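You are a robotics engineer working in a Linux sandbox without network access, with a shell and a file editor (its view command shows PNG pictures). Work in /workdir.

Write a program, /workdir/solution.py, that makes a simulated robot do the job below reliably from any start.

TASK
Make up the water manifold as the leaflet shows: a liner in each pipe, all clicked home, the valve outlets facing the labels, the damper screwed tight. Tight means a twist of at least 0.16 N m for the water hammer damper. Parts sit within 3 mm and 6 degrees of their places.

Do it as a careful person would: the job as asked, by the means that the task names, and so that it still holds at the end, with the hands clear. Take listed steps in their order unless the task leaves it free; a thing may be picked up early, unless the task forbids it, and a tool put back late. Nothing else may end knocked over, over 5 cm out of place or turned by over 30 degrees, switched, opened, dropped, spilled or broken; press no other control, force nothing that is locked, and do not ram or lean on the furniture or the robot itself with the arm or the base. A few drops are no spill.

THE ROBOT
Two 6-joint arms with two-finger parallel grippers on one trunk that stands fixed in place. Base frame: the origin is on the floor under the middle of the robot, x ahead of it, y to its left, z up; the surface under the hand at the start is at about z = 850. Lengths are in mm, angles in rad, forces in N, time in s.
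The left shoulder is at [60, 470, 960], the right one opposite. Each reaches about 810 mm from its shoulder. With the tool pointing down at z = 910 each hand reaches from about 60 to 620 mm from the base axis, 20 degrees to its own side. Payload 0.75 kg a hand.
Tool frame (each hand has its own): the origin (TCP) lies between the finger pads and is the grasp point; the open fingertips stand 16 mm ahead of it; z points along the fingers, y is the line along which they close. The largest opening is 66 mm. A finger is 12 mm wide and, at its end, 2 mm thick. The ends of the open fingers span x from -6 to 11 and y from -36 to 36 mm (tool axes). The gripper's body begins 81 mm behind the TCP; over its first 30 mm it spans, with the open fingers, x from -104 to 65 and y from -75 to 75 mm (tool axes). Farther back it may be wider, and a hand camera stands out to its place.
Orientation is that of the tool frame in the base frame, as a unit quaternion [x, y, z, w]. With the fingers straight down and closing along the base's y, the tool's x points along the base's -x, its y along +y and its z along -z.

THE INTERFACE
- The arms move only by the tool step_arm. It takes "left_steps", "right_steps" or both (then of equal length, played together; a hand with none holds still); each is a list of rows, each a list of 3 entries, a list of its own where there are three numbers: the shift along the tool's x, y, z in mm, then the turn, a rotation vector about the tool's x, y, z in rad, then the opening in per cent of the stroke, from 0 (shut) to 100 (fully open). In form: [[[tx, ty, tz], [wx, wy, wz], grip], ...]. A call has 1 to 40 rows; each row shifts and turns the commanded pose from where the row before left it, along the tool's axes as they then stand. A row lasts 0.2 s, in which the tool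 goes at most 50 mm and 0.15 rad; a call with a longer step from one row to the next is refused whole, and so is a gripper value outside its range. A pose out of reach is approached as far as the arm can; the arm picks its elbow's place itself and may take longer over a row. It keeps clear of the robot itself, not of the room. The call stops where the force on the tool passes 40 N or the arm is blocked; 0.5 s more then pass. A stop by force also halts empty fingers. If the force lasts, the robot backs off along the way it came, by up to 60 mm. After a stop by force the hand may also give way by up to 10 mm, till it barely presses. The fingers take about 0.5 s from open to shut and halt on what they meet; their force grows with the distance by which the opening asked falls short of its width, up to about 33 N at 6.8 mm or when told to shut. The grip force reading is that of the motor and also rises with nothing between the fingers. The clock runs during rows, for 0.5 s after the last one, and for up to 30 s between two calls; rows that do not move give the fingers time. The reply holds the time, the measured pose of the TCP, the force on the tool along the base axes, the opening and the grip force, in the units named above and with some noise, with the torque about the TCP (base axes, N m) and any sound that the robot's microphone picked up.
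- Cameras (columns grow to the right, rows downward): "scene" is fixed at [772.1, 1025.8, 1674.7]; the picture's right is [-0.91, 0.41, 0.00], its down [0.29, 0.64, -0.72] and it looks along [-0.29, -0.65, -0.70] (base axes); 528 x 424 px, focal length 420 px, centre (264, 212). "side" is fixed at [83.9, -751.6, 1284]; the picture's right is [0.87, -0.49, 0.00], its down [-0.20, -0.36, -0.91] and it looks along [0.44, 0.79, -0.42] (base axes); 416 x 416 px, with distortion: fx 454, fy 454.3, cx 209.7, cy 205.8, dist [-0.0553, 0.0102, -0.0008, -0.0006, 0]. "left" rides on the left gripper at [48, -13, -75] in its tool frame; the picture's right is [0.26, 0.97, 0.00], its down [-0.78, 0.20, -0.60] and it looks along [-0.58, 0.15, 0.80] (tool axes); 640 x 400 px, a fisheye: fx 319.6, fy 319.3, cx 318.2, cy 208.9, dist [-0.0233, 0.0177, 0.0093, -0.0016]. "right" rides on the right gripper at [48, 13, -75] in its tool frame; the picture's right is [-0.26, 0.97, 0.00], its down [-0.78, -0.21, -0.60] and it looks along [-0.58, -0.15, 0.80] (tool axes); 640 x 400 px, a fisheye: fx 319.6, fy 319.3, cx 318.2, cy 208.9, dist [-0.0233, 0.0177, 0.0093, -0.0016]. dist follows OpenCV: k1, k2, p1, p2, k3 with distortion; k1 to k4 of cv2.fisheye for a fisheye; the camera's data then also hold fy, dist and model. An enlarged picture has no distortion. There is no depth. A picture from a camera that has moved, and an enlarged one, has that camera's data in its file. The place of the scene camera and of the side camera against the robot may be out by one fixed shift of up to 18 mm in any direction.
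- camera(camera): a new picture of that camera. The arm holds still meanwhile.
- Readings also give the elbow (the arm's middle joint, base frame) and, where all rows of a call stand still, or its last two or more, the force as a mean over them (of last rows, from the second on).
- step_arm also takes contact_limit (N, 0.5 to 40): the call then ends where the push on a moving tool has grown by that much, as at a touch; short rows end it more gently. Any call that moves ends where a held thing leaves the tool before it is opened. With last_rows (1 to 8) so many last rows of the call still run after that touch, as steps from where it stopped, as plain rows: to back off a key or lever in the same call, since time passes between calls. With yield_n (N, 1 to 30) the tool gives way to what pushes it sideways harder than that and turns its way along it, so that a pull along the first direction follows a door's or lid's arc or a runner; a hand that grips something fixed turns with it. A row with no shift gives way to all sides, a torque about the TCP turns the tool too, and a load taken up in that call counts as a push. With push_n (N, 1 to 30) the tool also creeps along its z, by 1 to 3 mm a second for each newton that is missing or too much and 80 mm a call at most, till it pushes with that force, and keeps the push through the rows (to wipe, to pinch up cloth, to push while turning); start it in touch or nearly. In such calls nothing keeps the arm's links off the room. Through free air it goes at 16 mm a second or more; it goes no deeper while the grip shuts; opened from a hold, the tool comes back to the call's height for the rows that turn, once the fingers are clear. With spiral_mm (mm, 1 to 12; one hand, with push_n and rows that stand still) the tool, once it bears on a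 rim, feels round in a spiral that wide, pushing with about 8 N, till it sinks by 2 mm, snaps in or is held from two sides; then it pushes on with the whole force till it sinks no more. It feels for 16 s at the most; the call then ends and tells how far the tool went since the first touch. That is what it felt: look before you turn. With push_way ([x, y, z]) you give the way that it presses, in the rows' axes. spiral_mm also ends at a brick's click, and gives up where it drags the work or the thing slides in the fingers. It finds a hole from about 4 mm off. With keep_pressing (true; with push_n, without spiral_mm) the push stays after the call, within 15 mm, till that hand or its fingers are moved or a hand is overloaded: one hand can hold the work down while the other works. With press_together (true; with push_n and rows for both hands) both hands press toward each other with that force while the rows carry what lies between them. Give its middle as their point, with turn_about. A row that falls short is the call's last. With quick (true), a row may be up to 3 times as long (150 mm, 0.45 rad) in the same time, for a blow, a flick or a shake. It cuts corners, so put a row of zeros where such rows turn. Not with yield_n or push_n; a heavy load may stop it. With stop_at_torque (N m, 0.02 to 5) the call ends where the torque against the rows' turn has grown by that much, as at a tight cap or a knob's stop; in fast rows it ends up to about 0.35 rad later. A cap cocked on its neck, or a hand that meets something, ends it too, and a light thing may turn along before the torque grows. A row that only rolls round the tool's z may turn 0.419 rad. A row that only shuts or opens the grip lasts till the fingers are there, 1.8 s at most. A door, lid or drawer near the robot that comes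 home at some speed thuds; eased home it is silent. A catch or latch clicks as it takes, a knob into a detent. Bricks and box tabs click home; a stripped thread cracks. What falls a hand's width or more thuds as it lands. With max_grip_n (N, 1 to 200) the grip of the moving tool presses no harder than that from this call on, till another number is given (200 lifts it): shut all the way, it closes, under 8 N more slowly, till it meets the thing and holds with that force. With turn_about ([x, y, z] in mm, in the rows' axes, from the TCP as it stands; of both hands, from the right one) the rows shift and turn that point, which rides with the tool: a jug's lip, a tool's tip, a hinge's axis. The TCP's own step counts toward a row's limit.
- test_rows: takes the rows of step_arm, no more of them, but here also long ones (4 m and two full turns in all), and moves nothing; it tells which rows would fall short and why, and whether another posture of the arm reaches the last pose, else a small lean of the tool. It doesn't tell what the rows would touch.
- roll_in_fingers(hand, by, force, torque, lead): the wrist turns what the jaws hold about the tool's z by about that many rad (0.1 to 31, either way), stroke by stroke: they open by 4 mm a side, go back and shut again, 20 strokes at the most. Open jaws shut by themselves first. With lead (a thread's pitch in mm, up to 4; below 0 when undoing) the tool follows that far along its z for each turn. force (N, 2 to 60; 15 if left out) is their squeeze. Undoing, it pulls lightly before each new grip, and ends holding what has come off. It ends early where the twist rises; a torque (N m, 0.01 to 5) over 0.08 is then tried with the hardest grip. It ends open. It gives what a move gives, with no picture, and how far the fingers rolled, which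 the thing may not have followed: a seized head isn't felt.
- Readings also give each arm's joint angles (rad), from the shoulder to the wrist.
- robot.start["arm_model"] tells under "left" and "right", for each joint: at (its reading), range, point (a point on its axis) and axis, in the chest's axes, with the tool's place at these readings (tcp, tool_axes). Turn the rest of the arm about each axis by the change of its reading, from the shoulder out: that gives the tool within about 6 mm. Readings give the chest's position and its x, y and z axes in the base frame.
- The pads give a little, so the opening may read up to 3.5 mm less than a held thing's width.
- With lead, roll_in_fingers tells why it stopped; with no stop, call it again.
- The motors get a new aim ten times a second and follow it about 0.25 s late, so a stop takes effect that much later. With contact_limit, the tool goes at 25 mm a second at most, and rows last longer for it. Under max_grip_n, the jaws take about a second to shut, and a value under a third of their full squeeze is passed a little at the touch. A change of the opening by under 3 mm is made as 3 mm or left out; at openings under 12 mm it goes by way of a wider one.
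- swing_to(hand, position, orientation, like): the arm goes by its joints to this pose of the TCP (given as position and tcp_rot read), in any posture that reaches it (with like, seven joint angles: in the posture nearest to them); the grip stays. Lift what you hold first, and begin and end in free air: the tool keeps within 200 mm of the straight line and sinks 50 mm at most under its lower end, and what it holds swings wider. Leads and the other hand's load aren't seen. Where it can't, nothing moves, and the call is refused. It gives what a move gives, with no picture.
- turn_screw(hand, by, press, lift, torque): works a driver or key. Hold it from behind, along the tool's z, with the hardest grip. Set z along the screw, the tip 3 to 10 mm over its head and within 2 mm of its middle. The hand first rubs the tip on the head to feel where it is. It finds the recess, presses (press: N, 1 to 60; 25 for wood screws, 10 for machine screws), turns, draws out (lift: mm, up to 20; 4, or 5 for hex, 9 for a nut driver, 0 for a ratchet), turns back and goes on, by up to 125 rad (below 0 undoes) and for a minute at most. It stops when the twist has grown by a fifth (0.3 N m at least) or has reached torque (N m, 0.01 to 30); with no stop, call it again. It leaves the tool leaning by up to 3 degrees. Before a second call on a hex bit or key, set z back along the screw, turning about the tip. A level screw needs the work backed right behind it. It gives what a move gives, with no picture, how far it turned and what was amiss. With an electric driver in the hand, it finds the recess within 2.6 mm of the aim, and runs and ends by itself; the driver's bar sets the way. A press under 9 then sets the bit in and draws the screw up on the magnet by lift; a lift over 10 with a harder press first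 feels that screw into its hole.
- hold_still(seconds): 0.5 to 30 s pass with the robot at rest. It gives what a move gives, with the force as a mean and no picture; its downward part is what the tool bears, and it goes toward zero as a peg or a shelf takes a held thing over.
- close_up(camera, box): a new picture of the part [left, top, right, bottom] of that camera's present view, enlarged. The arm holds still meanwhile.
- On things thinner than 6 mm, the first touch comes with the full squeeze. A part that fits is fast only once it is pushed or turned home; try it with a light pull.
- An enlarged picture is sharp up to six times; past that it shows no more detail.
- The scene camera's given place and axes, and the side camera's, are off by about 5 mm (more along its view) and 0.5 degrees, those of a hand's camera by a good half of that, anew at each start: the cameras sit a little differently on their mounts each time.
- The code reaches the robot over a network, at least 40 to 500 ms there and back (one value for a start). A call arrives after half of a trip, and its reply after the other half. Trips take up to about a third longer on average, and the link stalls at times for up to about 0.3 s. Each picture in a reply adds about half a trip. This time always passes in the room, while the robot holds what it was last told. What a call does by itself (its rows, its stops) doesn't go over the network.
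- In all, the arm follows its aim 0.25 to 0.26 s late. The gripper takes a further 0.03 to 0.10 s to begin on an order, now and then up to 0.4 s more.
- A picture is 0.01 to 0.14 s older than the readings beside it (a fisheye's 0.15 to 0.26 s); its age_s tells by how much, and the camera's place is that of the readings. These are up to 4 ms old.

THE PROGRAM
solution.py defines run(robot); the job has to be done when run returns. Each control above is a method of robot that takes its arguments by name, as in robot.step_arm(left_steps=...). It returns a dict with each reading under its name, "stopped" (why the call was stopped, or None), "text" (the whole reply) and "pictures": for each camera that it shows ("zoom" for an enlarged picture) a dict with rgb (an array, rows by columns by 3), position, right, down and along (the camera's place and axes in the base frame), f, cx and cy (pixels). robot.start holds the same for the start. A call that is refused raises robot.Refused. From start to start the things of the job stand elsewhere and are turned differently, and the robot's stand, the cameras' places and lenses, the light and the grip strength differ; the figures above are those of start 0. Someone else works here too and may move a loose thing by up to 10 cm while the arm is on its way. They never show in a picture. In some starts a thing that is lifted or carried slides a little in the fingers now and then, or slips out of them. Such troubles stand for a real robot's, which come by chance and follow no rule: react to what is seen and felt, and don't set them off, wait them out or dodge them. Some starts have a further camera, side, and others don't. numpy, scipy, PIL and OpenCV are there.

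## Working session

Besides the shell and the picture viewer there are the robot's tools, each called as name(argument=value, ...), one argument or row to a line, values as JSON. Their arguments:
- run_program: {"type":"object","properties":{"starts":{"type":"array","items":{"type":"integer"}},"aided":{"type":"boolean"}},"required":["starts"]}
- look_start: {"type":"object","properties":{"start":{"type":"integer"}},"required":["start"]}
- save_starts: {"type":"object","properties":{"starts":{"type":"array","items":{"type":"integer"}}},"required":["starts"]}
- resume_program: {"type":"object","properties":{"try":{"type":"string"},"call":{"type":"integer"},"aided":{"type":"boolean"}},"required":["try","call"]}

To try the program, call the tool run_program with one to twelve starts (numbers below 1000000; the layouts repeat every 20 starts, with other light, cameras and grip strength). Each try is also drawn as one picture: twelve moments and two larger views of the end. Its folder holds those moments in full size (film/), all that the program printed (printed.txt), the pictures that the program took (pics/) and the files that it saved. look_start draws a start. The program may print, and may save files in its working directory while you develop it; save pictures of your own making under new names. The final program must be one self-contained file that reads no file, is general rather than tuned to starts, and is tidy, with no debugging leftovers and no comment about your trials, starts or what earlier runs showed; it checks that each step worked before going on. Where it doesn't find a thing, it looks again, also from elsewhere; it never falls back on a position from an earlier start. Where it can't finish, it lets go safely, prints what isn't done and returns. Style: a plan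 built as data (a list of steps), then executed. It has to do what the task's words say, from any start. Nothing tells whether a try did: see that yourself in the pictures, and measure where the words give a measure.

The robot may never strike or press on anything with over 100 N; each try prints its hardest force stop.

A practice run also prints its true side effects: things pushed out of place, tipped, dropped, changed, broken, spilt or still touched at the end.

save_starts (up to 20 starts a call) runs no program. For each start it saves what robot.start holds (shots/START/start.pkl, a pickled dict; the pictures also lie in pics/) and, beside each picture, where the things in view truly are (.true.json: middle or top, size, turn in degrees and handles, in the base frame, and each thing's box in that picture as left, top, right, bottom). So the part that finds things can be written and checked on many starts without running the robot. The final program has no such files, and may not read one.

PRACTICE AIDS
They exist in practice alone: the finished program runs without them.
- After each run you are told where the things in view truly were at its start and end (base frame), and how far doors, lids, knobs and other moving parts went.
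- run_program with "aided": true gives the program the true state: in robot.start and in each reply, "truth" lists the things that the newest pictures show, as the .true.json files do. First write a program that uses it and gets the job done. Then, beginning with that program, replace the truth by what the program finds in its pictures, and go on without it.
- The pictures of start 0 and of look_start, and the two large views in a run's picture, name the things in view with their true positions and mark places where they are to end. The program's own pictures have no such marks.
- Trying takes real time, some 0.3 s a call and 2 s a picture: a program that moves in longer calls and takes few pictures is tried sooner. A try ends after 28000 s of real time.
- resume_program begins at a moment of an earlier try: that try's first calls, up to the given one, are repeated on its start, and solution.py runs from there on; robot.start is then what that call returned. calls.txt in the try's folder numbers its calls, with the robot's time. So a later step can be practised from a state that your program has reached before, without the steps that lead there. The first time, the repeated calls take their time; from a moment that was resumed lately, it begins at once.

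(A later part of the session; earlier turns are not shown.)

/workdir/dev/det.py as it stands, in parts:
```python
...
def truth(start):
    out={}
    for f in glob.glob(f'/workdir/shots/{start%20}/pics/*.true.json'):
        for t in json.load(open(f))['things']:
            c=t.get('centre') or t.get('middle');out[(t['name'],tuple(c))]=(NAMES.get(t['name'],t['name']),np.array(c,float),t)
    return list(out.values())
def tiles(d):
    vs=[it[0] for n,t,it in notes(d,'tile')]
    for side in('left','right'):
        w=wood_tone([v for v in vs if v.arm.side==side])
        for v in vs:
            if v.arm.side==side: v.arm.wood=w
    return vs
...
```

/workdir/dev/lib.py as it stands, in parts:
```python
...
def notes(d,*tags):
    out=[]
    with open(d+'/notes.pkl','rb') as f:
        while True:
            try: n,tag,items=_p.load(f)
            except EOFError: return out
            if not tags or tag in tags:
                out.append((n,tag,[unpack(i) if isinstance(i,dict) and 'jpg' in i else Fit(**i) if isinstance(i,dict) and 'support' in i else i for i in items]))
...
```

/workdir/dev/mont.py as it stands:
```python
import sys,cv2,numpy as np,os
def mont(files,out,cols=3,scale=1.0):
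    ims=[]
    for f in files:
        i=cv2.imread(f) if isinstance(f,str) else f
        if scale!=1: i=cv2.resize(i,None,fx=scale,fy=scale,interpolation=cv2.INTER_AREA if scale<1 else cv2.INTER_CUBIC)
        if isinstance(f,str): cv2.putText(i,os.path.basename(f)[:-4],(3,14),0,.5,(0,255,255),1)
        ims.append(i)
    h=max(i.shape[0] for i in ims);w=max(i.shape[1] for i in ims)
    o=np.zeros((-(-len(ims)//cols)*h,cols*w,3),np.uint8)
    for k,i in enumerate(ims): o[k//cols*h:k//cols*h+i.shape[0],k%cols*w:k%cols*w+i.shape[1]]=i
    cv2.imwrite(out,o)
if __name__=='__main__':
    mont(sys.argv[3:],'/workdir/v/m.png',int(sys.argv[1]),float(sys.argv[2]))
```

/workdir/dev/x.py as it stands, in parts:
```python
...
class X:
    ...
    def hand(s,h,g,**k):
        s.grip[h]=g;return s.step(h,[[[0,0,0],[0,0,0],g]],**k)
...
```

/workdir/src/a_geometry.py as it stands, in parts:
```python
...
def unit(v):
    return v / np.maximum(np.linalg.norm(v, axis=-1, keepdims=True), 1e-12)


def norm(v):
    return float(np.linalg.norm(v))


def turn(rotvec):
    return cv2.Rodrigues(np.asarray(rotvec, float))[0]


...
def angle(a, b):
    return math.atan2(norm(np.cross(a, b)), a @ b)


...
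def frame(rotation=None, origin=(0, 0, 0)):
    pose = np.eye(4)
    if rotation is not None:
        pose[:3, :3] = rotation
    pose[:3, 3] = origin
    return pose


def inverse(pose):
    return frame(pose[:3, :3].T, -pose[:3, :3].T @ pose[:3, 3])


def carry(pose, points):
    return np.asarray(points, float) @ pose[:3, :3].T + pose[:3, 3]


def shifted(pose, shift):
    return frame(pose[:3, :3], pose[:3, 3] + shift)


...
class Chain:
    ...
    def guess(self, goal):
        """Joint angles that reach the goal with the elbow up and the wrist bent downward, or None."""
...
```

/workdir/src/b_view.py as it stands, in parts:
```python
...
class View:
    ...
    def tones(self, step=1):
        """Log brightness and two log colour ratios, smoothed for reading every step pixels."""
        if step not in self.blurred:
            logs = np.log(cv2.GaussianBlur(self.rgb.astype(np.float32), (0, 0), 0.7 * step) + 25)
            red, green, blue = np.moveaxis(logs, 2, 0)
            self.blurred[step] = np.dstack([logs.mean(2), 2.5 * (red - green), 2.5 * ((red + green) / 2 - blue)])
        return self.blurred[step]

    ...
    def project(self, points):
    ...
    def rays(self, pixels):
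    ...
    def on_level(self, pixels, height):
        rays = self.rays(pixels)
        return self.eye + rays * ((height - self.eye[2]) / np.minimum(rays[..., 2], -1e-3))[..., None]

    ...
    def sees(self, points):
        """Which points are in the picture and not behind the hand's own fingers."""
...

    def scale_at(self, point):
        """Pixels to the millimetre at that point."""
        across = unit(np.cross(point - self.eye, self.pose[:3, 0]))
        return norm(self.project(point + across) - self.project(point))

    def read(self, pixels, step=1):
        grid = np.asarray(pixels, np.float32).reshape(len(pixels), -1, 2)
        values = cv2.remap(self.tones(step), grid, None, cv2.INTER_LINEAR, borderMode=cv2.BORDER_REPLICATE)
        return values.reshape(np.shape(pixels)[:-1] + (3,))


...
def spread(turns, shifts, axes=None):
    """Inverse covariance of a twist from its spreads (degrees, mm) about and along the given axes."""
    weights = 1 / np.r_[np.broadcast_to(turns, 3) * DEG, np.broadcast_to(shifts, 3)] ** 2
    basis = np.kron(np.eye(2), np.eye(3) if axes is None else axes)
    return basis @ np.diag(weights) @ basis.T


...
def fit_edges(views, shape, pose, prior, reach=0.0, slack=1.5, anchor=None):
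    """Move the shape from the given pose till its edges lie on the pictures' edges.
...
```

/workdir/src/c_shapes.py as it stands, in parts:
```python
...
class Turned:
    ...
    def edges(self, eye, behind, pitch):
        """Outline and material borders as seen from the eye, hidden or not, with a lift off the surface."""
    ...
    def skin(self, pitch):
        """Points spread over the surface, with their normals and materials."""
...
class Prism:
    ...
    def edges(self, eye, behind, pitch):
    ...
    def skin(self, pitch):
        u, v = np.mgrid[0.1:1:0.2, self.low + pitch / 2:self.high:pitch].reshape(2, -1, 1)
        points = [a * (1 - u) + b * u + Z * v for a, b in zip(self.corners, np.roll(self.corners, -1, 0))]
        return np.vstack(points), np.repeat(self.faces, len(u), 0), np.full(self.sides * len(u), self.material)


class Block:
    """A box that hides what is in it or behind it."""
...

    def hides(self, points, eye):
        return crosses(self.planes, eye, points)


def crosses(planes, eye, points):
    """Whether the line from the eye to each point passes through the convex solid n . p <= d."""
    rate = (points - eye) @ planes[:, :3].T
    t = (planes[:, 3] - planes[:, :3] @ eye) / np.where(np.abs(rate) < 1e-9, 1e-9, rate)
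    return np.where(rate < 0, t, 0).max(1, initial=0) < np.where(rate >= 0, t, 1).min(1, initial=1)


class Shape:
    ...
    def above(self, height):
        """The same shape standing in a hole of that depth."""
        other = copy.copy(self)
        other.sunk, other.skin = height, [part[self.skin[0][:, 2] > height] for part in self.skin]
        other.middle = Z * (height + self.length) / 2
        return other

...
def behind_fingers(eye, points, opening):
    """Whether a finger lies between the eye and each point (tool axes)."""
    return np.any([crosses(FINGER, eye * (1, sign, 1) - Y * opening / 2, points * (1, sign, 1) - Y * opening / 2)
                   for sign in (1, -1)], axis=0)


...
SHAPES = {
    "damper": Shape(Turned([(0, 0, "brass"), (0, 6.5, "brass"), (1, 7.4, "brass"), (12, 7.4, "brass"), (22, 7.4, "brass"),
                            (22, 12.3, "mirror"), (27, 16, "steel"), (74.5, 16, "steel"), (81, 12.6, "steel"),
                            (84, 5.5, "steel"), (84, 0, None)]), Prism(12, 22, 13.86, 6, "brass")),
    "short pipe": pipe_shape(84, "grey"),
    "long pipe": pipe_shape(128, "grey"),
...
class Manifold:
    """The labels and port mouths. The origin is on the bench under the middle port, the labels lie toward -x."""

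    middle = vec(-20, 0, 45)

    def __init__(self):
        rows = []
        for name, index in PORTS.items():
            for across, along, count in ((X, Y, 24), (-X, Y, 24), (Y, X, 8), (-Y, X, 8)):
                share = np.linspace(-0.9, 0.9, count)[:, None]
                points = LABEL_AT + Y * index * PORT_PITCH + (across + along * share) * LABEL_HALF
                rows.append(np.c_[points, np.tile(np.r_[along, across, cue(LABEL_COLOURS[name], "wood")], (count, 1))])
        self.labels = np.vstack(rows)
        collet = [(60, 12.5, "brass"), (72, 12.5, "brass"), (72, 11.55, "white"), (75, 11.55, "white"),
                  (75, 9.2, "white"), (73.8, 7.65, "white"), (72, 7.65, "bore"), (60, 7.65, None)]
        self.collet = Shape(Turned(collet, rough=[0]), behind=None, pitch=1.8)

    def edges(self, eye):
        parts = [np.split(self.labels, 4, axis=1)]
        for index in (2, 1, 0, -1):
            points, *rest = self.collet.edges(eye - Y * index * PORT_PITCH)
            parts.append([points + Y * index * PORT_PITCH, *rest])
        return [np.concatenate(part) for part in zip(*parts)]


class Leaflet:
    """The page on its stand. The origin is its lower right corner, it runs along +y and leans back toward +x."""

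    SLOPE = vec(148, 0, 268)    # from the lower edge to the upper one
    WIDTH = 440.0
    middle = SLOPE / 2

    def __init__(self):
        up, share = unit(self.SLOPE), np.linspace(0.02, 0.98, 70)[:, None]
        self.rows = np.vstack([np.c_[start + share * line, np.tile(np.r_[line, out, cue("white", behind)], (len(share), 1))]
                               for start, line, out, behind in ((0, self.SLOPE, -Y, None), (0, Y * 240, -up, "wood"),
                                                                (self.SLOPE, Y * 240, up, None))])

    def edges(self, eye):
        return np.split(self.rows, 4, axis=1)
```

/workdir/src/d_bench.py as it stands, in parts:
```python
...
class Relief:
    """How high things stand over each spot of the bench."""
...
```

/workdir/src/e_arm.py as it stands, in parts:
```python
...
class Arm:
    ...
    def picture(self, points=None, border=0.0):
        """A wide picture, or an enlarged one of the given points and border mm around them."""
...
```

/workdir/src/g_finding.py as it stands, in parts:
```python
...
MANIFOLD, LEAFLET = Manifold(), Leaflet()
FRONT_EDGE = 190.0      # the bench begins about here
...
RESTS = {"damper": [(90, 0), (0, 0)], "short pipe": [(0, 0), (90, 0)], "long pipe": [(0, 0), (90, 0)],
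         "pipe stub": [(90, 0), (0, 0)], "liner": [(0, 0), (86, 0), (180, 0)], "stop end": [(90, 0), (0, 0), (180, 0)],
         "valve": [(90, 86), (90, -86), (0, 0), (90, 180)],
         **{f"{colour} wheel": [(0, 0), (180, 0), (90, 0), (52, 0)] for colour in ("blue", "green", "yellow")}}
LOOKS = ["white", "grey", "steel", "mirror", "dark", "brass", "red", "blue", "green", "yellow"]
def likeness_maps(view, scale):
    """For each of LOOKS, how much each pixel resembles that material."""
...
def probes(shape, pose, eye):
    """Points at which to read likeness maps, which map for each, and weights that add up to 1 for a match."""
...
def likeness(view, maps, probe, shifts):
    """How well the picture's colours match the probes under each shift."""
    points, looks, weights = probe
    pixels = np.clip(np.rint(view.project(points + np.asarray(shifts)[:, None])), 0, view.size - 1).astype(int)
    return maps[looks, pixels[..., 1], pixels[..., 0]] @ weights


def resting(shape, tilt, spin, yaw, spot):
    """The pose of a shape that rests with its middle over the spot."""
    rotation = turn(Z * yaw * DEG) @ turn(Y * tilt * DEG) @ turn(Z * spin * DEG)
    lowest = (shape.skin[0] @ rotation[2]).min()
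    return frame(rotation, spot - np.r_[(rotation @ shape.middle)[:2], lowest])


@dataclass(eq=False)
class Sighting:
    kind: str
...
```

View /workdir/v/m.png

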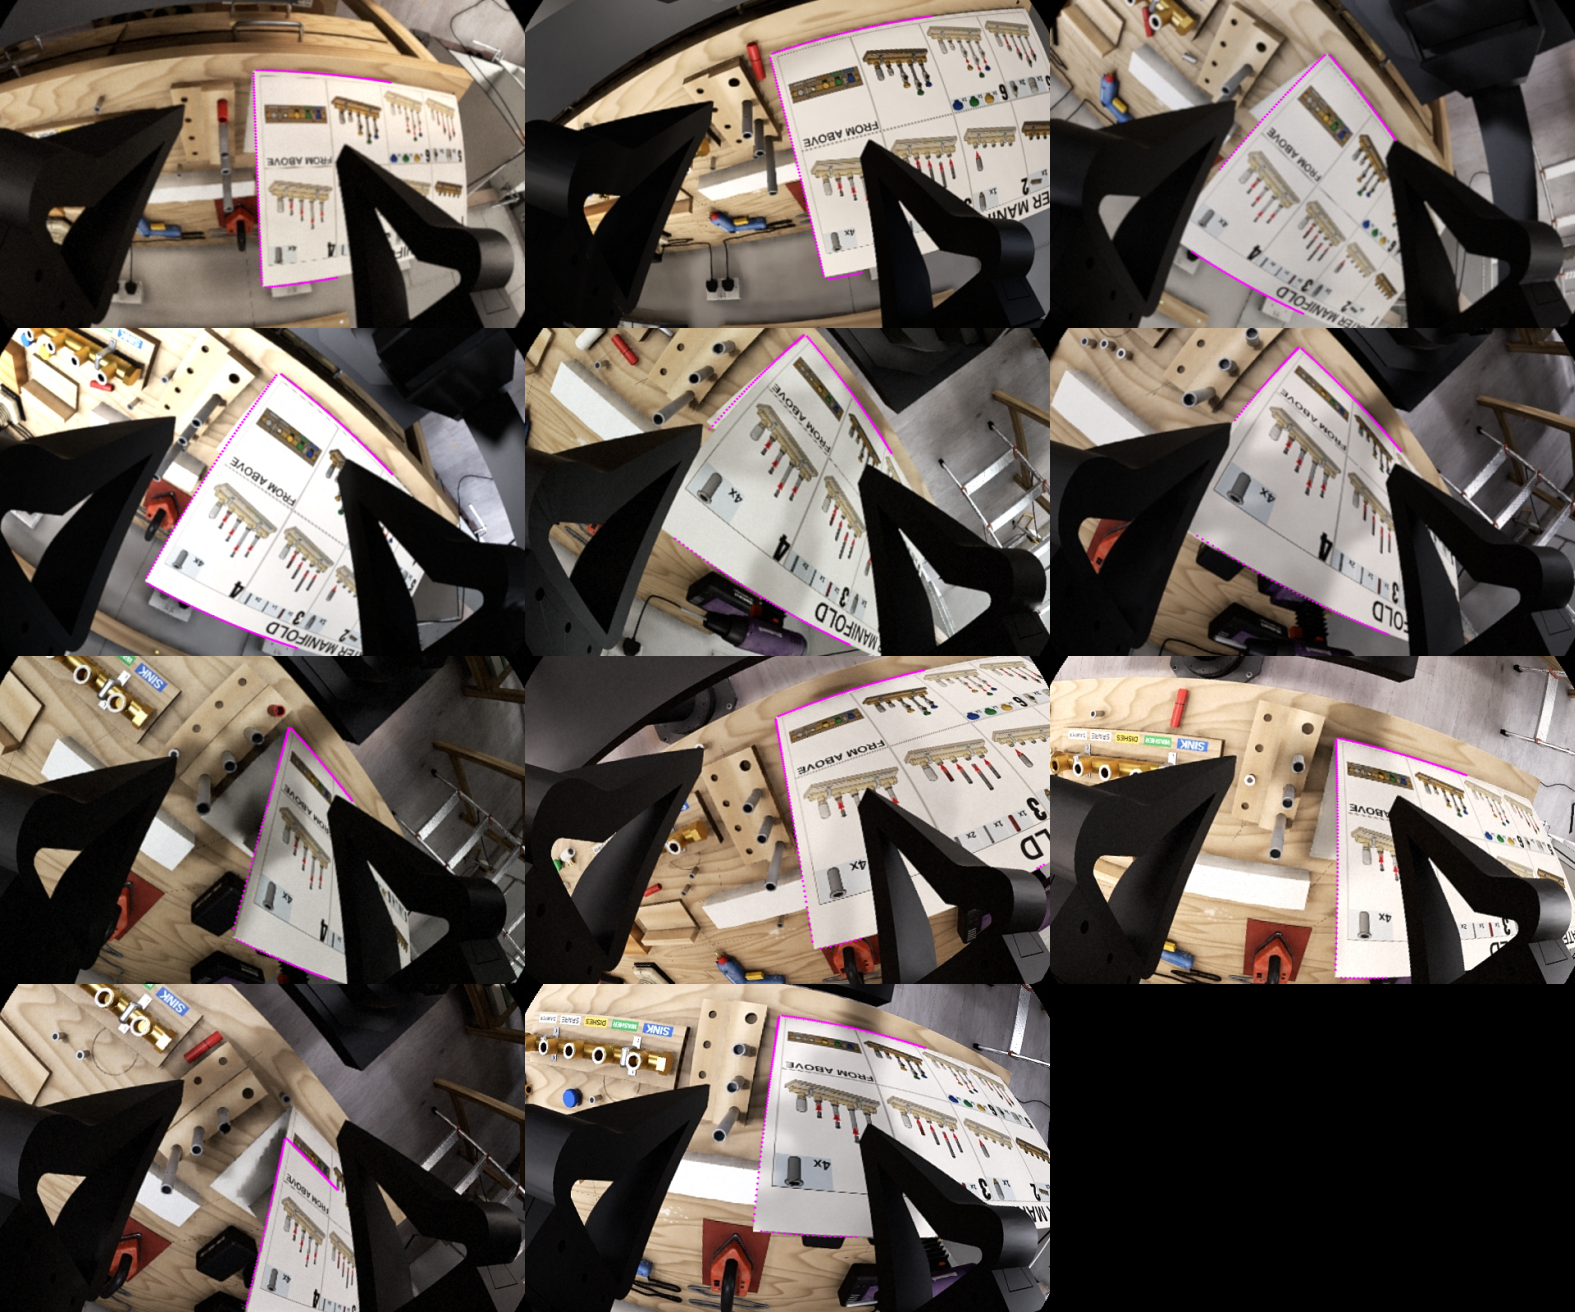

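```bash
cd /workdir; python3 - <<'E'
s=open('src/b_view.py').read()
s=s.replace('''    def scale_at(self, point):''','''    def past_fingers(self):
        """Which pixels look past the hand's own fingers."""
        pixels = np.stack(np.meshgrid(*(np.arange(2, size, 4) for size in self.size)), -1)
        back = inverse(self.hand[0])
        points = carry(back, self.eye + 200 * self.rays(pixels.reshape(-1, 2)))
        free = ~behind_fingers(carry(back, self.eye), points, self.hand[1]).reshape(pixels.shape[:2])
        return cv2.resize(cv2.erode(free.astype(np.uint8), np.ones((3, 3))), self.rgb.shape[1::-1]) > 0

    def scale_at(self, point):''')
open('src/b_view.py','w').write(s)

s=open('src/g_finding.py').read()
a=s.index('@dataclass(eq=False)\nclass Sighting');
s=s[:a]+'''def showing(kind, pose):
    """The shape of a part as far as it can be counted on to show: a standing pipe's foot is in a hole."""
    return SHAPES[kind].above(24) if "pipe" in kind and pose[2, 2] > 0.9 else SHAPES[kind]


@dataclass(eq=False)
class Sighting:
    kind: str
    pose: np.ndarray
    view: View
    colour: float
    support: float = 0.0

    def __post_init__(self):
        self.shape = showing(self.kind, self.pose)
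        self.height = self.middle[2]

    @property
    def quality(self):
        return self.colour * self.support

    @property
    def middle(self):
        return carry(self.pose, self.shape.middle)

    def lifted(self, lift):
        """Where its middle is if it rests that much higher than the bench."""
        ray = self.middle - self.view.eye
        return self.view.eye + ray * (self.height + lift - self.view.eye[2]) / ray[2]

    def belongs_to(self, thing):
        """Whether that thing takes up much of this sighting's place in the picture."""
        if norm(np.cross(thing.middle - self.view.eye, unit(self.middle - self.view.eye))) > 130:
            return False
        back, eye = inverse(thing.pose), self.view.eye
        beyond = eye + 2 * (carry(self.pose, self.shape.skin[0][::23]) - eye)
        return thing.shape.hides(carry(back, beyond), carry(back, eye)).mean() > 0.3


@dataclass(eq=False)
class Thing:
    kind: str
    pose: np.ndarray
    quality: float = 1.0
    holder: object = None       # the arm that has it
    seat: np.ndarray = None     # its pose in that arm's tool frame
    port: str = None            # where it has been fitted

    @property
    def shape(self):
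        return SHAPES[self.kind]

    @property
    def middle(self):
        return carry(self.pose, self.shape.middle)


def colour_matches(view, maps, scale, kind, level):
    """Resting poses at which the picture has the colours of that kind of part, best first."""
    shape, found = SHAPES[kind], []
    stride, size = max(1, round(scale * shape.radius / 4.5)), int(scale * shape.radius) + 1
    own, wide = (cv2.blur(maps[LOOKS.index(shape.colour)], (k * size, k * size)) for k in (1, 5))
    pixels = np.argwhere(((own > 0.3) & (own > wide + 0.12))[::stride, ::stride])[:, ::-1] * stride
    for tilt, spin in RESTS[kind] if len(pixels) else ():
        rest = resting(shape, tilt, spin, 0, Z * level)
        shown = showing(kind, rest)
        height = carry(rest, shown.middle)[2]
        spots = view.on_level(pixels, height)
        spots = spots[view.sees(spots) & (spots[:, 0] > FRONT_EDGE)] - Z * (height - level)
        turned = tilt % 180 or kind == "valve"
        squares = np.floor(spots[:, :2] / (200 if turned else 40))
        for square in np.unique(squares, axis=0):
            some = spots[(squares == square).all(1)]
            for yaw in range(0, 360, 15 if shape.length > 40 else 20) if turned else [0]:
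                pose = resting(shape, tilt, spin, yaw, some.mean(0))
                scores = likeness(view, maps, probes(shown, pose, view.eye), some - some.mean(0))
                found += [(scores[i], shifted(pose, some[i] - some.mean(0)))
                          for i in np.argsort(-scores)[:25] if scores[i] > 0.45]
    kept = []
    for score, pose in sorted(found, key=lambda match: -match[0]):
        near = [k for k in kept if norm(carry(k.pose, shape.middle) - carry(pose, shape.middle)) < 2.5 * shape.radius]
        if all(np.trace(k.pose[:3, :3].T @ pose[:3, :3]) < 2.3 and k.colour < score + 0.15 for k in near):
            kept.append(Sighting(kind, pose, view, score))
    return kept[:12]


def sight_parts(view, kinds, level):
    """What looks like a part of these kinds in the picture, by colours and then by edges."""
    scale = view.scale_at(view.on_level(view.size / 2, level))
    maps, sightings = likeness_maps(view, scale), []
    for kind in kinds:
        for sighting in colour_matches(view, maps, scale, kind, level):
            upright = abs(sighting.pose[2, 2]) > 0.9 or len(sighting.shape.spins) == 1
            prior = spread((1, 1, 8), (5, 5, 3), sighting.pose[:3, :3].T)
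            fit = (fit_part if upright else fit_edges)([view], sighting.shape, sighting.pose, prior, 3, 1.5)
            points, _, weights = probe = probes(sighting.shape, fit.pose, view.eye)
            sighting.pose, sighting.support, sighting.colour = fit.pose, fit.support, likeness(view, maps, probe, [STILL])[0]
            if sighting.quality > 0.28 and view.sees(points[weights > 0]).mean() > 0.8:
                sightings.append(sighting)
    return sightings


def agreed(sightings, known):
    """The things that pictures from two directions agree on, and the sightings that nothing accounts for."""
    pairs = []
    for a, b in itertools.combinations(sorted(sightings, key=lambda s: -s.quality), 2):
        if a.kind != b.kind or norm(a.middle - b.middle) > 25 or abs(a.pose[2, 2] - b.pose[2, 2]) > 0.2:
            continue
        if angle(a.middle - a.view.eye, b.middle - b.view.eye) < 7 * DEG or a.pose[:3, 2] @ b.pose[:3, 2] < 0.85:
            continue
        usual = 6 if a.shape.sunk > 0 else 0
        lift = min((0, 6, 18), key=lambda h: norm(a.lifted(h) - b.lifted(h)) + 0.2 * abs(h - usual))
        if norm(a.lifted(lift) - b.lifted(lift)) < (4.5 if a.view.arm is b.view.arm else 7):
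            pose = shifted(a.pose, (a.lifted(lift) + b.lifted(lift)) / 2 - a.middle)
            pairs.append((a, b, Thing(a.kind, pose, (a.quality + b.quality) / 2)))
    things = []
    for a, b, thing in sorted(pairs, key=lambda pair: -pair[2].quality):
        if thing.quality > 0.38 and not any(s.belongs_to(other) for s in (a, b) for other in known + things):
            things.append(thing)
    return things, [s for s in sightings if not any(s.belongs_to(other) for other in known + things)]


def low_relief(views, level):
    """Low things on the bench, from the height at which the pictures' patterns agree best."""
    relief = Relief(level)
    shape, heights, agreement = relief.heights.shape, np.arange(0, 61, 4.0), []
    patterns = []
    for view in views:
        scale, light = view.scale_at(view.on_level(view.size / 2, level)), view.tones()[..., 0]
        band = cv2.GaussianBlur(light, (0, 0), 1.2 * scale) - cv2.GaussianBlur(light, (0, 0), 4 * scale)
        band /= np.sqrt(cv2.GaussianBlur(band ** 2, (0, 0), 5 * scale) + 0.008 ** 2)
        patterns.append(np.dstack([band, band ** 2, np.ones_like(band)]) * view.past_fingers()[..., None])
    for height in heights:
        total = np.zeros(shape + (3,), np.float32)
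        for view, pattern in zip(views, patterns):
            corners = (view.size * [(0, 0), (1, 0), (1, 1), (0, 1)]).astype(np.float32)
            cells = (view.on_level(corners, level + height)[:, :2] - Relief.CORNER) / Relief.CELL
            total += cv2.warpPerspective(pattern, cv2.getPerspectiveTransform(corners, cells[:, ::-1].astype(np.float32)), shape[::-1])
        summed, squared, count = np.moveaxis(total, 2, 0)
        shared, most = (cv2.GaussianBlur(part * (count > 1.9), (0, 0), 2) for part in (summed ** 2 - squared, (count - 1) * squared))
        agreement.append(shared / (most + 0.3))
    agreement = np.array(agreement)
    best = agreement.max(0)
    raised = (best > 0.6) & (best > agreement[:2].max(0) + 0.2)
    raised = cv2.morphologyEx(raised.astype(np.uint8), cv2.MORPH_OPEN, np.ones((2, 2))) > 0
    relief.heights[raised] += heights[agreement.argmax(0)][raised].astype(np.float32)
    return relief


def find_leaflet(views, corners):
    """The best fit of the leaflet's stand with its corner near any of the given ones."""
    points, _, outwards, _ = (part[::4] for part in LEAFLET.edges(None))
    whites, guesses = [], []
    for view in views:
        light = view.tones()[..., 0]
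        white = likeness_maps(view, 1)[LOOKS.index("grey")] * (light > np.percentile(light, 92) - 0.7)
        whites.append(np.pad(np.where(view.past_fingers(), white, np.nan), 1, constant_values=np.nan))
    for yaw in np.arange(-30, 31, 3) * DEG:
        scores = 0
        for view, white in zip(views, whites):
            inner, outer = (np.clip(np.rint(view.project(corners[:, None] + (points + side * outwards) @ turn(Z * yaw).T)) + 1,
                                    0, view.size + 1).astype(int) for side in (-7, 7))
            scores += np.nansum(white[inner[..., 1], inner[..., 0]] - white[outer[..., 1], outer[..., 0]], axis=1)
        guesses.append((scores.max(), frame(turn(Z * yaw), corners[scores.argmax()])))
    fits = [fit_edges(views, LEAFLET, pose, spread((0.3, 0.3, 4), (8, 8, 1)), 0, 6)
            for _, pose in sorted(guesses, key=lambda guess: -guess[0])[:4]]
    return max(fits, key=lambda fit: fit.support)
'''
open('src/g_finding.py','w').write(s)
s=open('src/c_shapes.py').read()
s=s.replace('''    middle = vec(-20, 0, 45)
''','''    middle = vec(-20, 0, 45)
    board, body = Block((-56, -165, 0), (40, 165, 19)), Block((-18, -158, 0), (18, 158, 76))
''')
s=s.replace('''    middle = SLOPE / 2

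''','''    middle = SLOPE / 2
    foot = Block((0, 0, 0), (192, WIDTH, 5))

''')
s+='''
    def hides(self, points, eye):
        front = unit(np.cross(self.SLOPE, Y))
        return crosses(np.array([(*front, 3), (*-front, 9), (0, -1, 0, 3), (0, 1, 0, self.WIDTH), (0, 0, -1, 0),
                                 (0, 0, 1, self.SLOPE[2])]), eye, points) | self.foot.hides(points, eye)
'''
open('src/c_shapes.py','w').write(s)
E
cat > dev/det2.py <<'E'
import sys;sys.path.insert(0,'/workdir/dev')
from det import *
def load(d):
    N=notes(d,'wide','cal');M=N[0][2][0];ws=[it[0] for n,t,it in N[1:]]
    g=np.mgrid[190:420:6,M[1,3]+200:M[1,3]+480:6].reshape(2,-1).T
    L=find_leaflet(ws,np.c_[g,np.full(len(g),M[2,3])]);vs=tiles(d);arms={}
    for v in vs: v.screens=[(MANIFOLD.board,M),(MANIFOLD.body,M),(LEAFLET,L.pose)];v.arm=arms.setdefault(v.arm.side,v.arm)
    return M,L,vs
if __name__=='__main__':
  for d in sys.argv[1:]:
    st=int(d.split('start')[1]);T=truth(st);M,L,vs=load(d);t0=time.time()
    ss=[s for v in vs for s in sight_parts(v,list(RESTS),M[2,3])];t1=time.time()
    things,rest=agreed(ss,[]);print(d,f'leaflet {L.support:.2f}',L.pose[:3,3],f'time {t1-t0:.0f} {time.time()-t1:.0f}',len(ss))
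    used=set();line=[]
    for t in sorted(things,key=lambda t:t.kind):
        m=[j for j,x in enumerate(T) if x[0]==t.kind and norm(x[1][:2]-t.middle[:2])<18];used|=set(m)
        line.append(f"{'' if m or t.kind=='damper' else '!!'}{t.kind} {t.quality:.2f}/{angle(t.pose[:3,2],Z)/DEG:.0f}/{t.middle[2]-T[m[0]][1][2]:.0f}" if m else f"??{t.kind} {t.quality:.2f}/{angle(t.pose[:3,2],Z)/DEG:.0f} {t.middle.round()}")
    print('  ',' | '.join(line));print('   MISSED',[(x[0],x[1]) for j,x in enumerate(T) if j not in used and 'manif' not in x[0]])
    print('   rest',[(s.kind,f'{s.colour:.2f}*{s.support:.2f}',s.middle.round().tolist()) for s in sorted(rest,key=lambda s:-s.quality)[:4]])
E
(python3 dev/det2.py runs/021_start7 runs/021_start8 > /tmp/a.txt 2>&1 &  python3 dev/det2.py runs/021_start16 runs/021_start5 > /tmp/b.txt 2>&1; wait); cat /tmp/a.txt /tmp/b.txt
```

```text
runs/021_start7 leaflet 0.67 [236.05 452.56 850.16] time 42 0 76
   blue wheel 0.67/1/2 | green wheel 0.41/0/2 | liner 0.72/0/2 | liner 0.69/0/2 | liner 0.67/0/2 | long pipe 0.66/2/1 | pipe stub 0.56/91/2 | short pipe 0.57/1/13 | valve 0.56/89/3 | valve 0.55/89/3 | valve 0.52/0/1 | yellow wheel 0.39/1/2
   MISSED [('liner', array([425., 306., 856.])), ('short pipe', array([374., 405., 898.])), ('stop end', array([ 244., -148.,  862.]))]
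   rest [('short pipe', '0.87*0.79', [378.0, 403.0, 910.0]), ('stop end', '0.62*0.90', [242.0, -149.0, 866.0]), ('liner', '0.89*0.43', [396.0, 414.0, 865.0]), ('stop end', '0.59*0.63', [241.0, -149.0, 862.0])]
runs/021_start8 leaflet 0.82 [230.14 412.94 851.77] time 49 0 104
   blue wheel 0.65/0/2 | liner 0.84/0/2 | liner 0.83/1/2 | liner 0.77/1/2 | long pipe 0.48/1/1 | pipe stub 0.61/90/2 | short pipe 0.68/1/1 | valve 0.51/90/3 | valve 0.49/90/3 | valve 0.43/0/1 | yellow wheel 0.73/0/2
   MISSED [('liner', array([229., 216., 863.])), ('green wheel', array([ 269., -253.,  861.])), ('short pipe', array([303., 367., 898.])), ('stop end', array([ 420., -305.,  862.]))]
   rest [('liner', '0.98*0.84', [233.0, 217.0, 866.0]), ('short pipe', '0.82*0.61', [305.0, 368.0, 908.0]), ('liner', '0.85*0.54', [322.0, 372.0, 865.0]), ('liner', '0.67*0.56', [233.0, 218.0, 865.0])]
runs/021_start16 leaflet 0.84 [280.18 549.84 849.54] time 71 0 190
   blue wheel 0.68/1/0 | green wheel 0.70/1/0 | liner 0.77/1/0 | liner 0.77/0/0 | liner 0.75/1/0 | liner 0.73/0/0 | ??liner 0.46/87 [ 539. -390.  874.] | pipe stub 0.50/2/-1 | short pipe 0.54/1/-1 | short pipe 0.50/0/-1 | stop end 0.91/90/1 | valve 0.83/91/1 | valve 0.74/90/1 | valve 0.70/90/1 | yellow wheel 0.69/1/0
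   MISSED [('long pipe', array([446., 503., 920.]))]
   rest [('long pipe', '0.98*0.81', [448.0, 507.0, 928.0]), ('long pipe', '0.97*0.80', [448.0, 506.0, 928.0]), ('liner', '0.67*0.76', [230.0, 92.0, 857.0]), ('short pipe', '0.75*0.57', [465.0, 519.0, 902.0])]
runs/021_start5 leaflet 0.85 [252.53 455.75 853.96] time 61 0 192
   blue wheel 0.66/0/2 | green wheel 0.62/1/2 | liner 0.88/1/2 | liner 0.87/1/2 | liner 0.86/1/2 | liner 0.85/1/2 | pipe stub 0.61/91/2 | short pipe 0.78/1/1 | short pipe 0.75/1/1 | stop end 0.87/89/2 | valve 0.82/89/2 | valve 0.80/90/2 | valve 0.70/90/2 | yellow wheel 0.82/2/2
   MISSED [('long pipe', array([396., 403., 920.]))]
   rest [('long pipe', '0.90*0.69', [392.0, 401.0, 931.0]), ('short pipe', '0.78*0.70', [672.0, -186.0, 864.0]), ('short pipe', '0.76*0.70', [672.0, -186.0, 864.0]), ('liner', '0.75*0.63', [524.0, -498.0, 861.0])]
```

```bash
cd /workdir; cat > dev/st.py <<'E'
import sys;sys.path.insert(0,'/workdir/dev')
from det2 import *
ims=[]
for d in sys.argv[1:]:
    M,L,vs=load(d);t0=time.time();r=low_relief(vs,M[2,3]);print(time.time()-t0)
    x,y=np.mgrid[700:170:-1,720:-620:-1];P=np.stack([x,y,0*x+M[2,3]+5],-1).astype(float)
    o=np.zeros(x.shape+(3,),np.uint8);best=np.full(x.shape,9.)
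    for v in vs:
        px=v.project(P).astype(np.float32);ok=cv2.remap(v.past_fingers().astype(np.uint8),px,None,0)>0
        c=np.linalg.norm(P[...,:2]-v.eye[:2],axis=-1)/400;ok&=c<best;best[ok]=c[ok];o[ok]=cv2.remap(np.ascontiguousarray(v.rgb[:,:,::-1]),px,None,1)[ok]
    h=r.heights[r.cells(P)]-M[2,3];col=cv2.applyColorMap(np.clip(h*4.2,0,255).astype(np.uint8),cv2.COLORMAP_JET)
    o[h>1]=(o[h>1]*.3+col[h>1]*.7);ims.append(o)
cv2.imwrite('v/m.png',np.vstack(ims))
E
python3 dev/st.py runs/021_start7 runs/021_start8 runs/021_start5
```

```text
2.458186388015747
2.349977731704712
2.620047092437744
```

View /workdir/v/m.png

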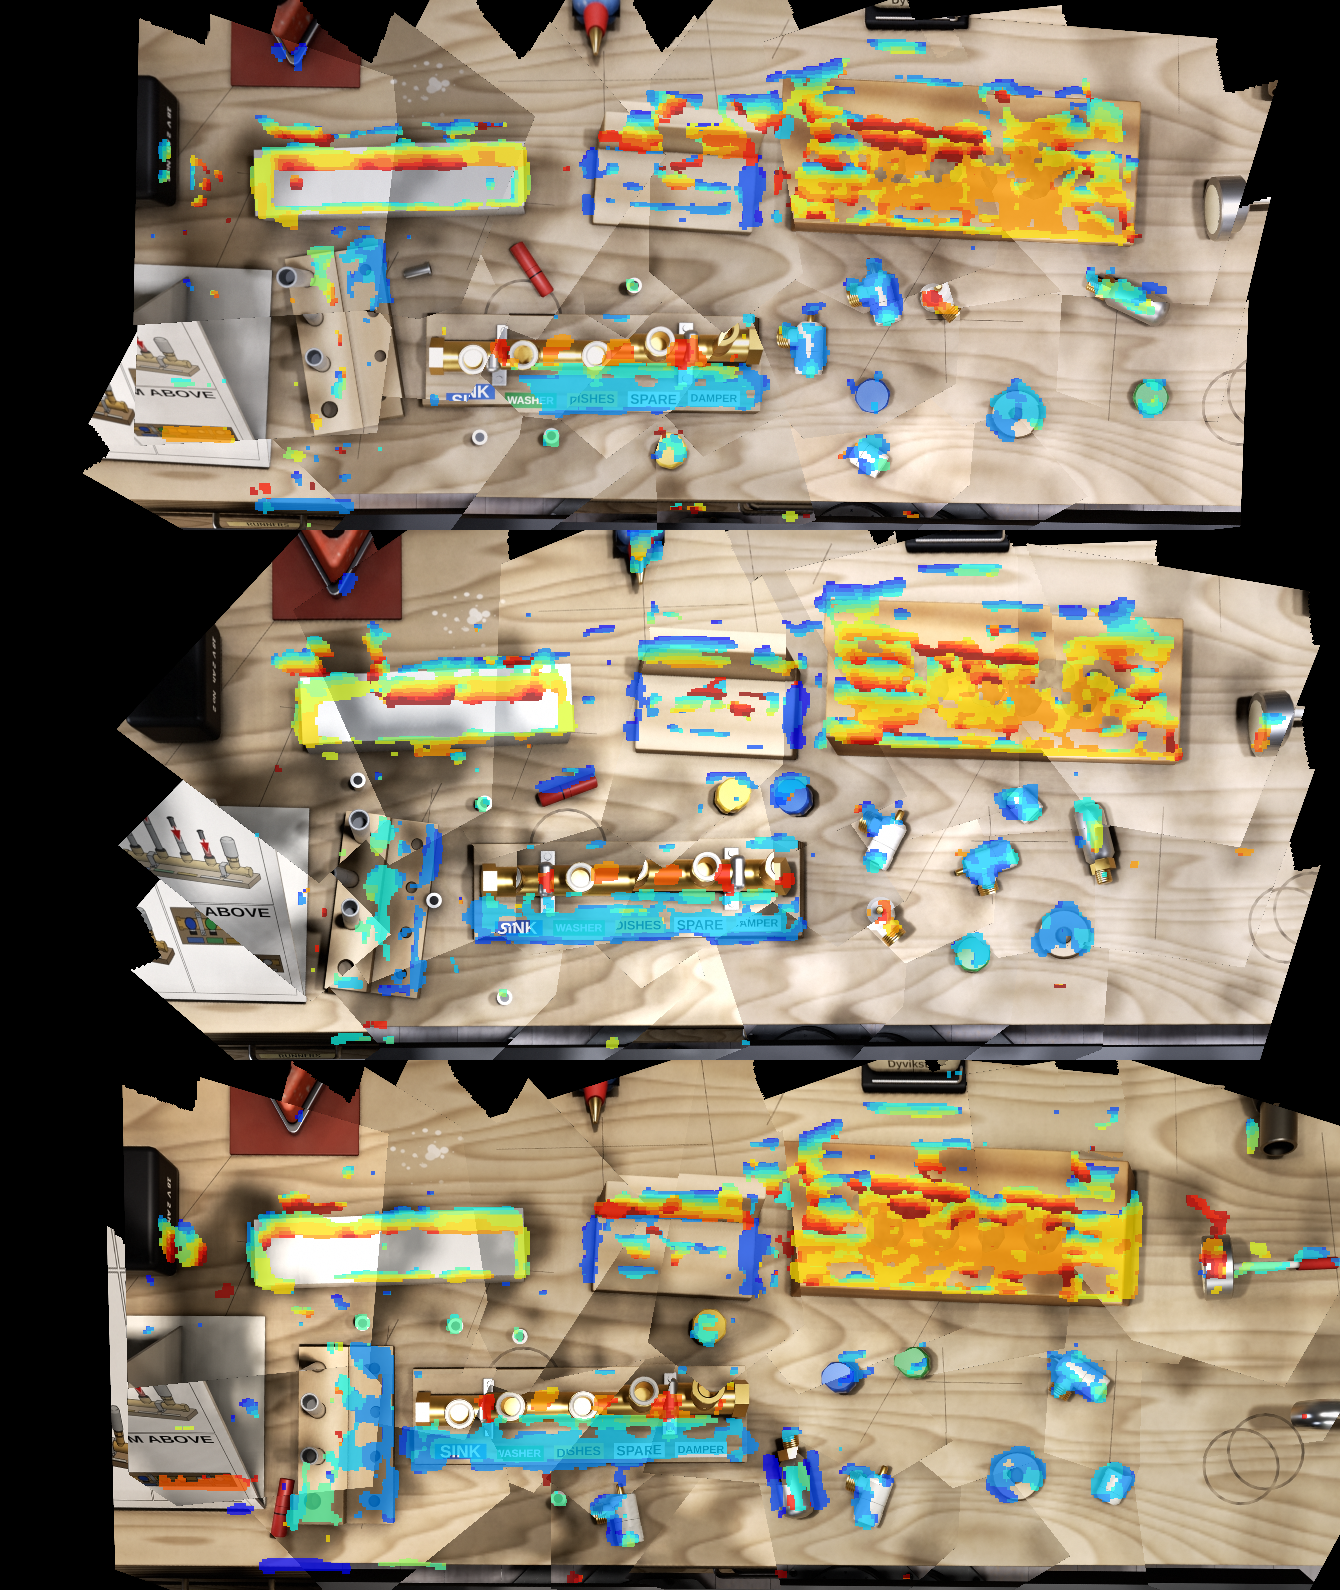

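```bash
cd /workdir; cat > dev/col.py <<'E'
import sys;sys.path.insert(0,'/workdir/dev')
from det2 import *
for d in sorted(glob.glob('runs/021*'))+sorted(glob.glob('runs/009*')):
    vs=tiles(d);S=notes(d,'sight')
    for side in('left','right'):
        wood=[v for v in vs if v.arm.side==side][0].arm.wood;out={}
        for n,t,(v,f) in S:
            if v.arm.side!=side or f.support<.6: continue
            for name,pts in dict(white=[(-44+dx,y+dy,18.2) for y in(-60,-120) for dx in(-6,6) for dy in range(-20,21,5)],
                 blue=[(-44+dx,120+dy,18.2) for dx in(-6,6) for dy in range(-20,21,5)],green=[(-44+dx,60+dy,18.2) for dx in(-6.3,6.3) for dy in range(-20,21,5)],yellow=[(-44+dx,dy,18.2) for dx in(-6.3,6.3) for dy in range(-20,21,5)],
                 wood=[(x,y,0) for x in(-80,-100) for y in range(-150,150,20)],board=[(-32,y,18) for y in range(-150,150,20)]).items():
                P=carry(f.pose,pts);P=P[v.sees(P)]
                if len(P): out.setdefault(name,[]).append(v.read(v.project(P)[:,None])[:,0])
        print(d[9:],side,'wood',wood,*[f'{k} {np.median(np.vstack(x),0)}' for k,x in out.items()])
E
python3 dev/col.py
```

```text
start16 left wood [5.13 0.38 0.76] white [5.59 0.03 0.08] blue [ 4.89 -0.52 -1.36] green [ 4.77 -1.5   0.62] yellow [5.22 0.32 2.08] wood [5.22 0.35 0.73] board [5.19 0.35 0.71]
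start16 right wood [5.05 0.4  0.73] white [5.49 0.09 0.11] blue [ 4.7  -0.68 -1.57] green [ 4.66 -1.62  0.63] yellow [4.8  0.57 2.56] wood [5.08 0.41 0.77] board [4.98 0.43 0.79]
start5 left wood [5.23 0.31 0.68] white [5.63 0.   0.06] blue [ 4.88 -0.78 -1.66] green [ 4.89 -1.63  0.56] yellow [5.3  0.27 1.9 ] wood [5.28 0.28 0.64] board [5.29 0.27 0.61]
start5 right wood [5.28 0.23 0.56] white [5.62 0.02 0.04] blue [ 4.66 -0.55 -1.5 ] green [ 4.72 -1.77  0.57] yellow [5.27 0.25 1.96] wood [5.22 0.27 0.63] board [5.27 0.24 0.58]
start7 left wood [5.29 0.2  0.37] white [5.61 0.03 0.03] blue [ 4.98 -0.71 -1.6 ] green [ 4.96 -1.53  0.31] yellow [5.32 0.21 1.64] wood [5.34 0.2  0.37] board [5.34 0.18 0.31]
start7 right wood [5.41 0.2  0.32] white [5.59 0.05 0.04] blue [ 4.95 -0.51 -1.35] green [ 4.93 -1.6   0.34] yellow [5.31 0.23 1.74] wood [5.29 0.24 0.46] board [5.33 0.2  0.33]
start8 left wood [5.42 0.2  0.41] white [5.63 0.   0.  ] blue [ 5.1  -0.66 -1.6 ] green [ 5.19 -1.45  0.25] yellow [5.46 0.   1.27] wood [5.56 0.15 0.32] board [5.53 0.15 0.3 ]
start8 right wood [5.45 0.16 0.26] white [ 5.63  0.01 -0.01] blue [ 5.08 -0.84 -1.61] green [ 5.06 -1.57  0.23] yellow [5.39 0.14 1.58] wood [5.44 0.16 0.28] board [5.41 0.17 0.29]
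start11 left wood [5.2  0.29 0.68] white [ 5.63 -0.    0.  ] blue [ 4.91 -0.89 -1.78] green [ 4.92 -1.59  0.53] yellow [5.33 0.2  1.78] wood [5.37 0.2  0.55] board [5.32 0.21 0.55]
start11 right wood [5.3  0.26 0.49] white [ 5.61  0.   -0.07] blue [ 4.98 -0.68 -1.53] green [ 4.9  -1.57  0.45] yellow [5.3  0.24 1.76] wood [5.33 0.24 0.45] board [5.28 0.26 0.49]
start13 left wood [5.1  0.31 0.55] white [5.61 0.04 0.02] blue [ 4.86 -0.82 -1.84] green [ 4.83 -1.64  0.41] yellow [5.24 0.29 1.99] wood [5.21 0.28 0.51] board [5.25 0.27 0.47]
start13 right wood [5.19 0.16 0.39] white [ 5.55 -0.08 -0.08] blue [ 4.85 -0.81 -1.75] green [ 4.77 -1.74  0.34] yellow [5.18 0.17 1.91] wood [5.16 0.17 0.43] board [5.18 0.16 0.4 ]
start14 left wood [5.16 0.26 0.57] white [ 5.59 -0.01  0.  ] blue [ 4.92 -0.71 -1.57] green [ 4.81 -1.7   0.45] yellow [5.24 0.23 1.96] wood [5.23 0.22 0.52] board [5.25 0.21 0.51]
start14 right wood [5.43 0.15 0.46] white [ 5.63 -0.   -0.  ] blue [ 4.69 -0.81 -1.87] green [ 4.9  -1.86  0.45] yellow [5.31 0.19 1.98] wood [5.3  0.22 0.54] board [5.32 0.19 0.5 ]
start17 left wood [5.24 0.37 0.7 ] white [5.63 0.   0.01] blue [ 4.91 -0.85 -1.74] green [ 4.89 -1.54  0.59] yellow [5.31 0.29 1.92] wood [5.36 0.31 0.61] board [5.33 0.32 0.64]
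start17 right wood [5.39 0.28 0.57] white [5.62 0.   0.02] blue [ 5.04 -0.65 -1.27] green [ 4.9  -1.6   0.55] yellow [5.29 0.28 1.94] wood [5.33 0.28 0.59] board [5.3  0.3  0.58]
start19 left wood [5.32 0.3  0.62] white [5.63 0.01 0.02] blue [ 5.03 -0.74 -1.43] green [ 5.   -1.52  0.53] yellow [5.35 0.23 1.73] wood [5.37 0.27 0.56] board [5.37 0.26 0.53]
start19 right wood [5.36 0.19 0.41] white [ 5.58 -0.03 -0.05] blue [ 4.87 -0.7  -1.53] green [ 4.97 -1.5   0.42] yellow [5.3  0.19 1.65] wood [5.3  0.21 0.47] board [5.31 0.21 0.47]
start2 left wood [5.1  0.31 0.52] white [ 5.58  0.01 -0.02] blue [ 4.78 -0.77 -1.82] green [ 4.78 -1.65  0.37] yellow [5.22 0.26 1.87] wood [5.23 0.26 0.48] board [5.2  0.27 0.44]
start2 right wood [5.3  0.28 0.47] white [5.61 0.03 0.  ] blue [ 4.97 -0.48 -1.47] green [ 4.73 -1.72  0.48] yellow [5.22 0.3  2.09] wood [5.18 0.36 0.59] board [5.23 0.3  0.5 ]
```

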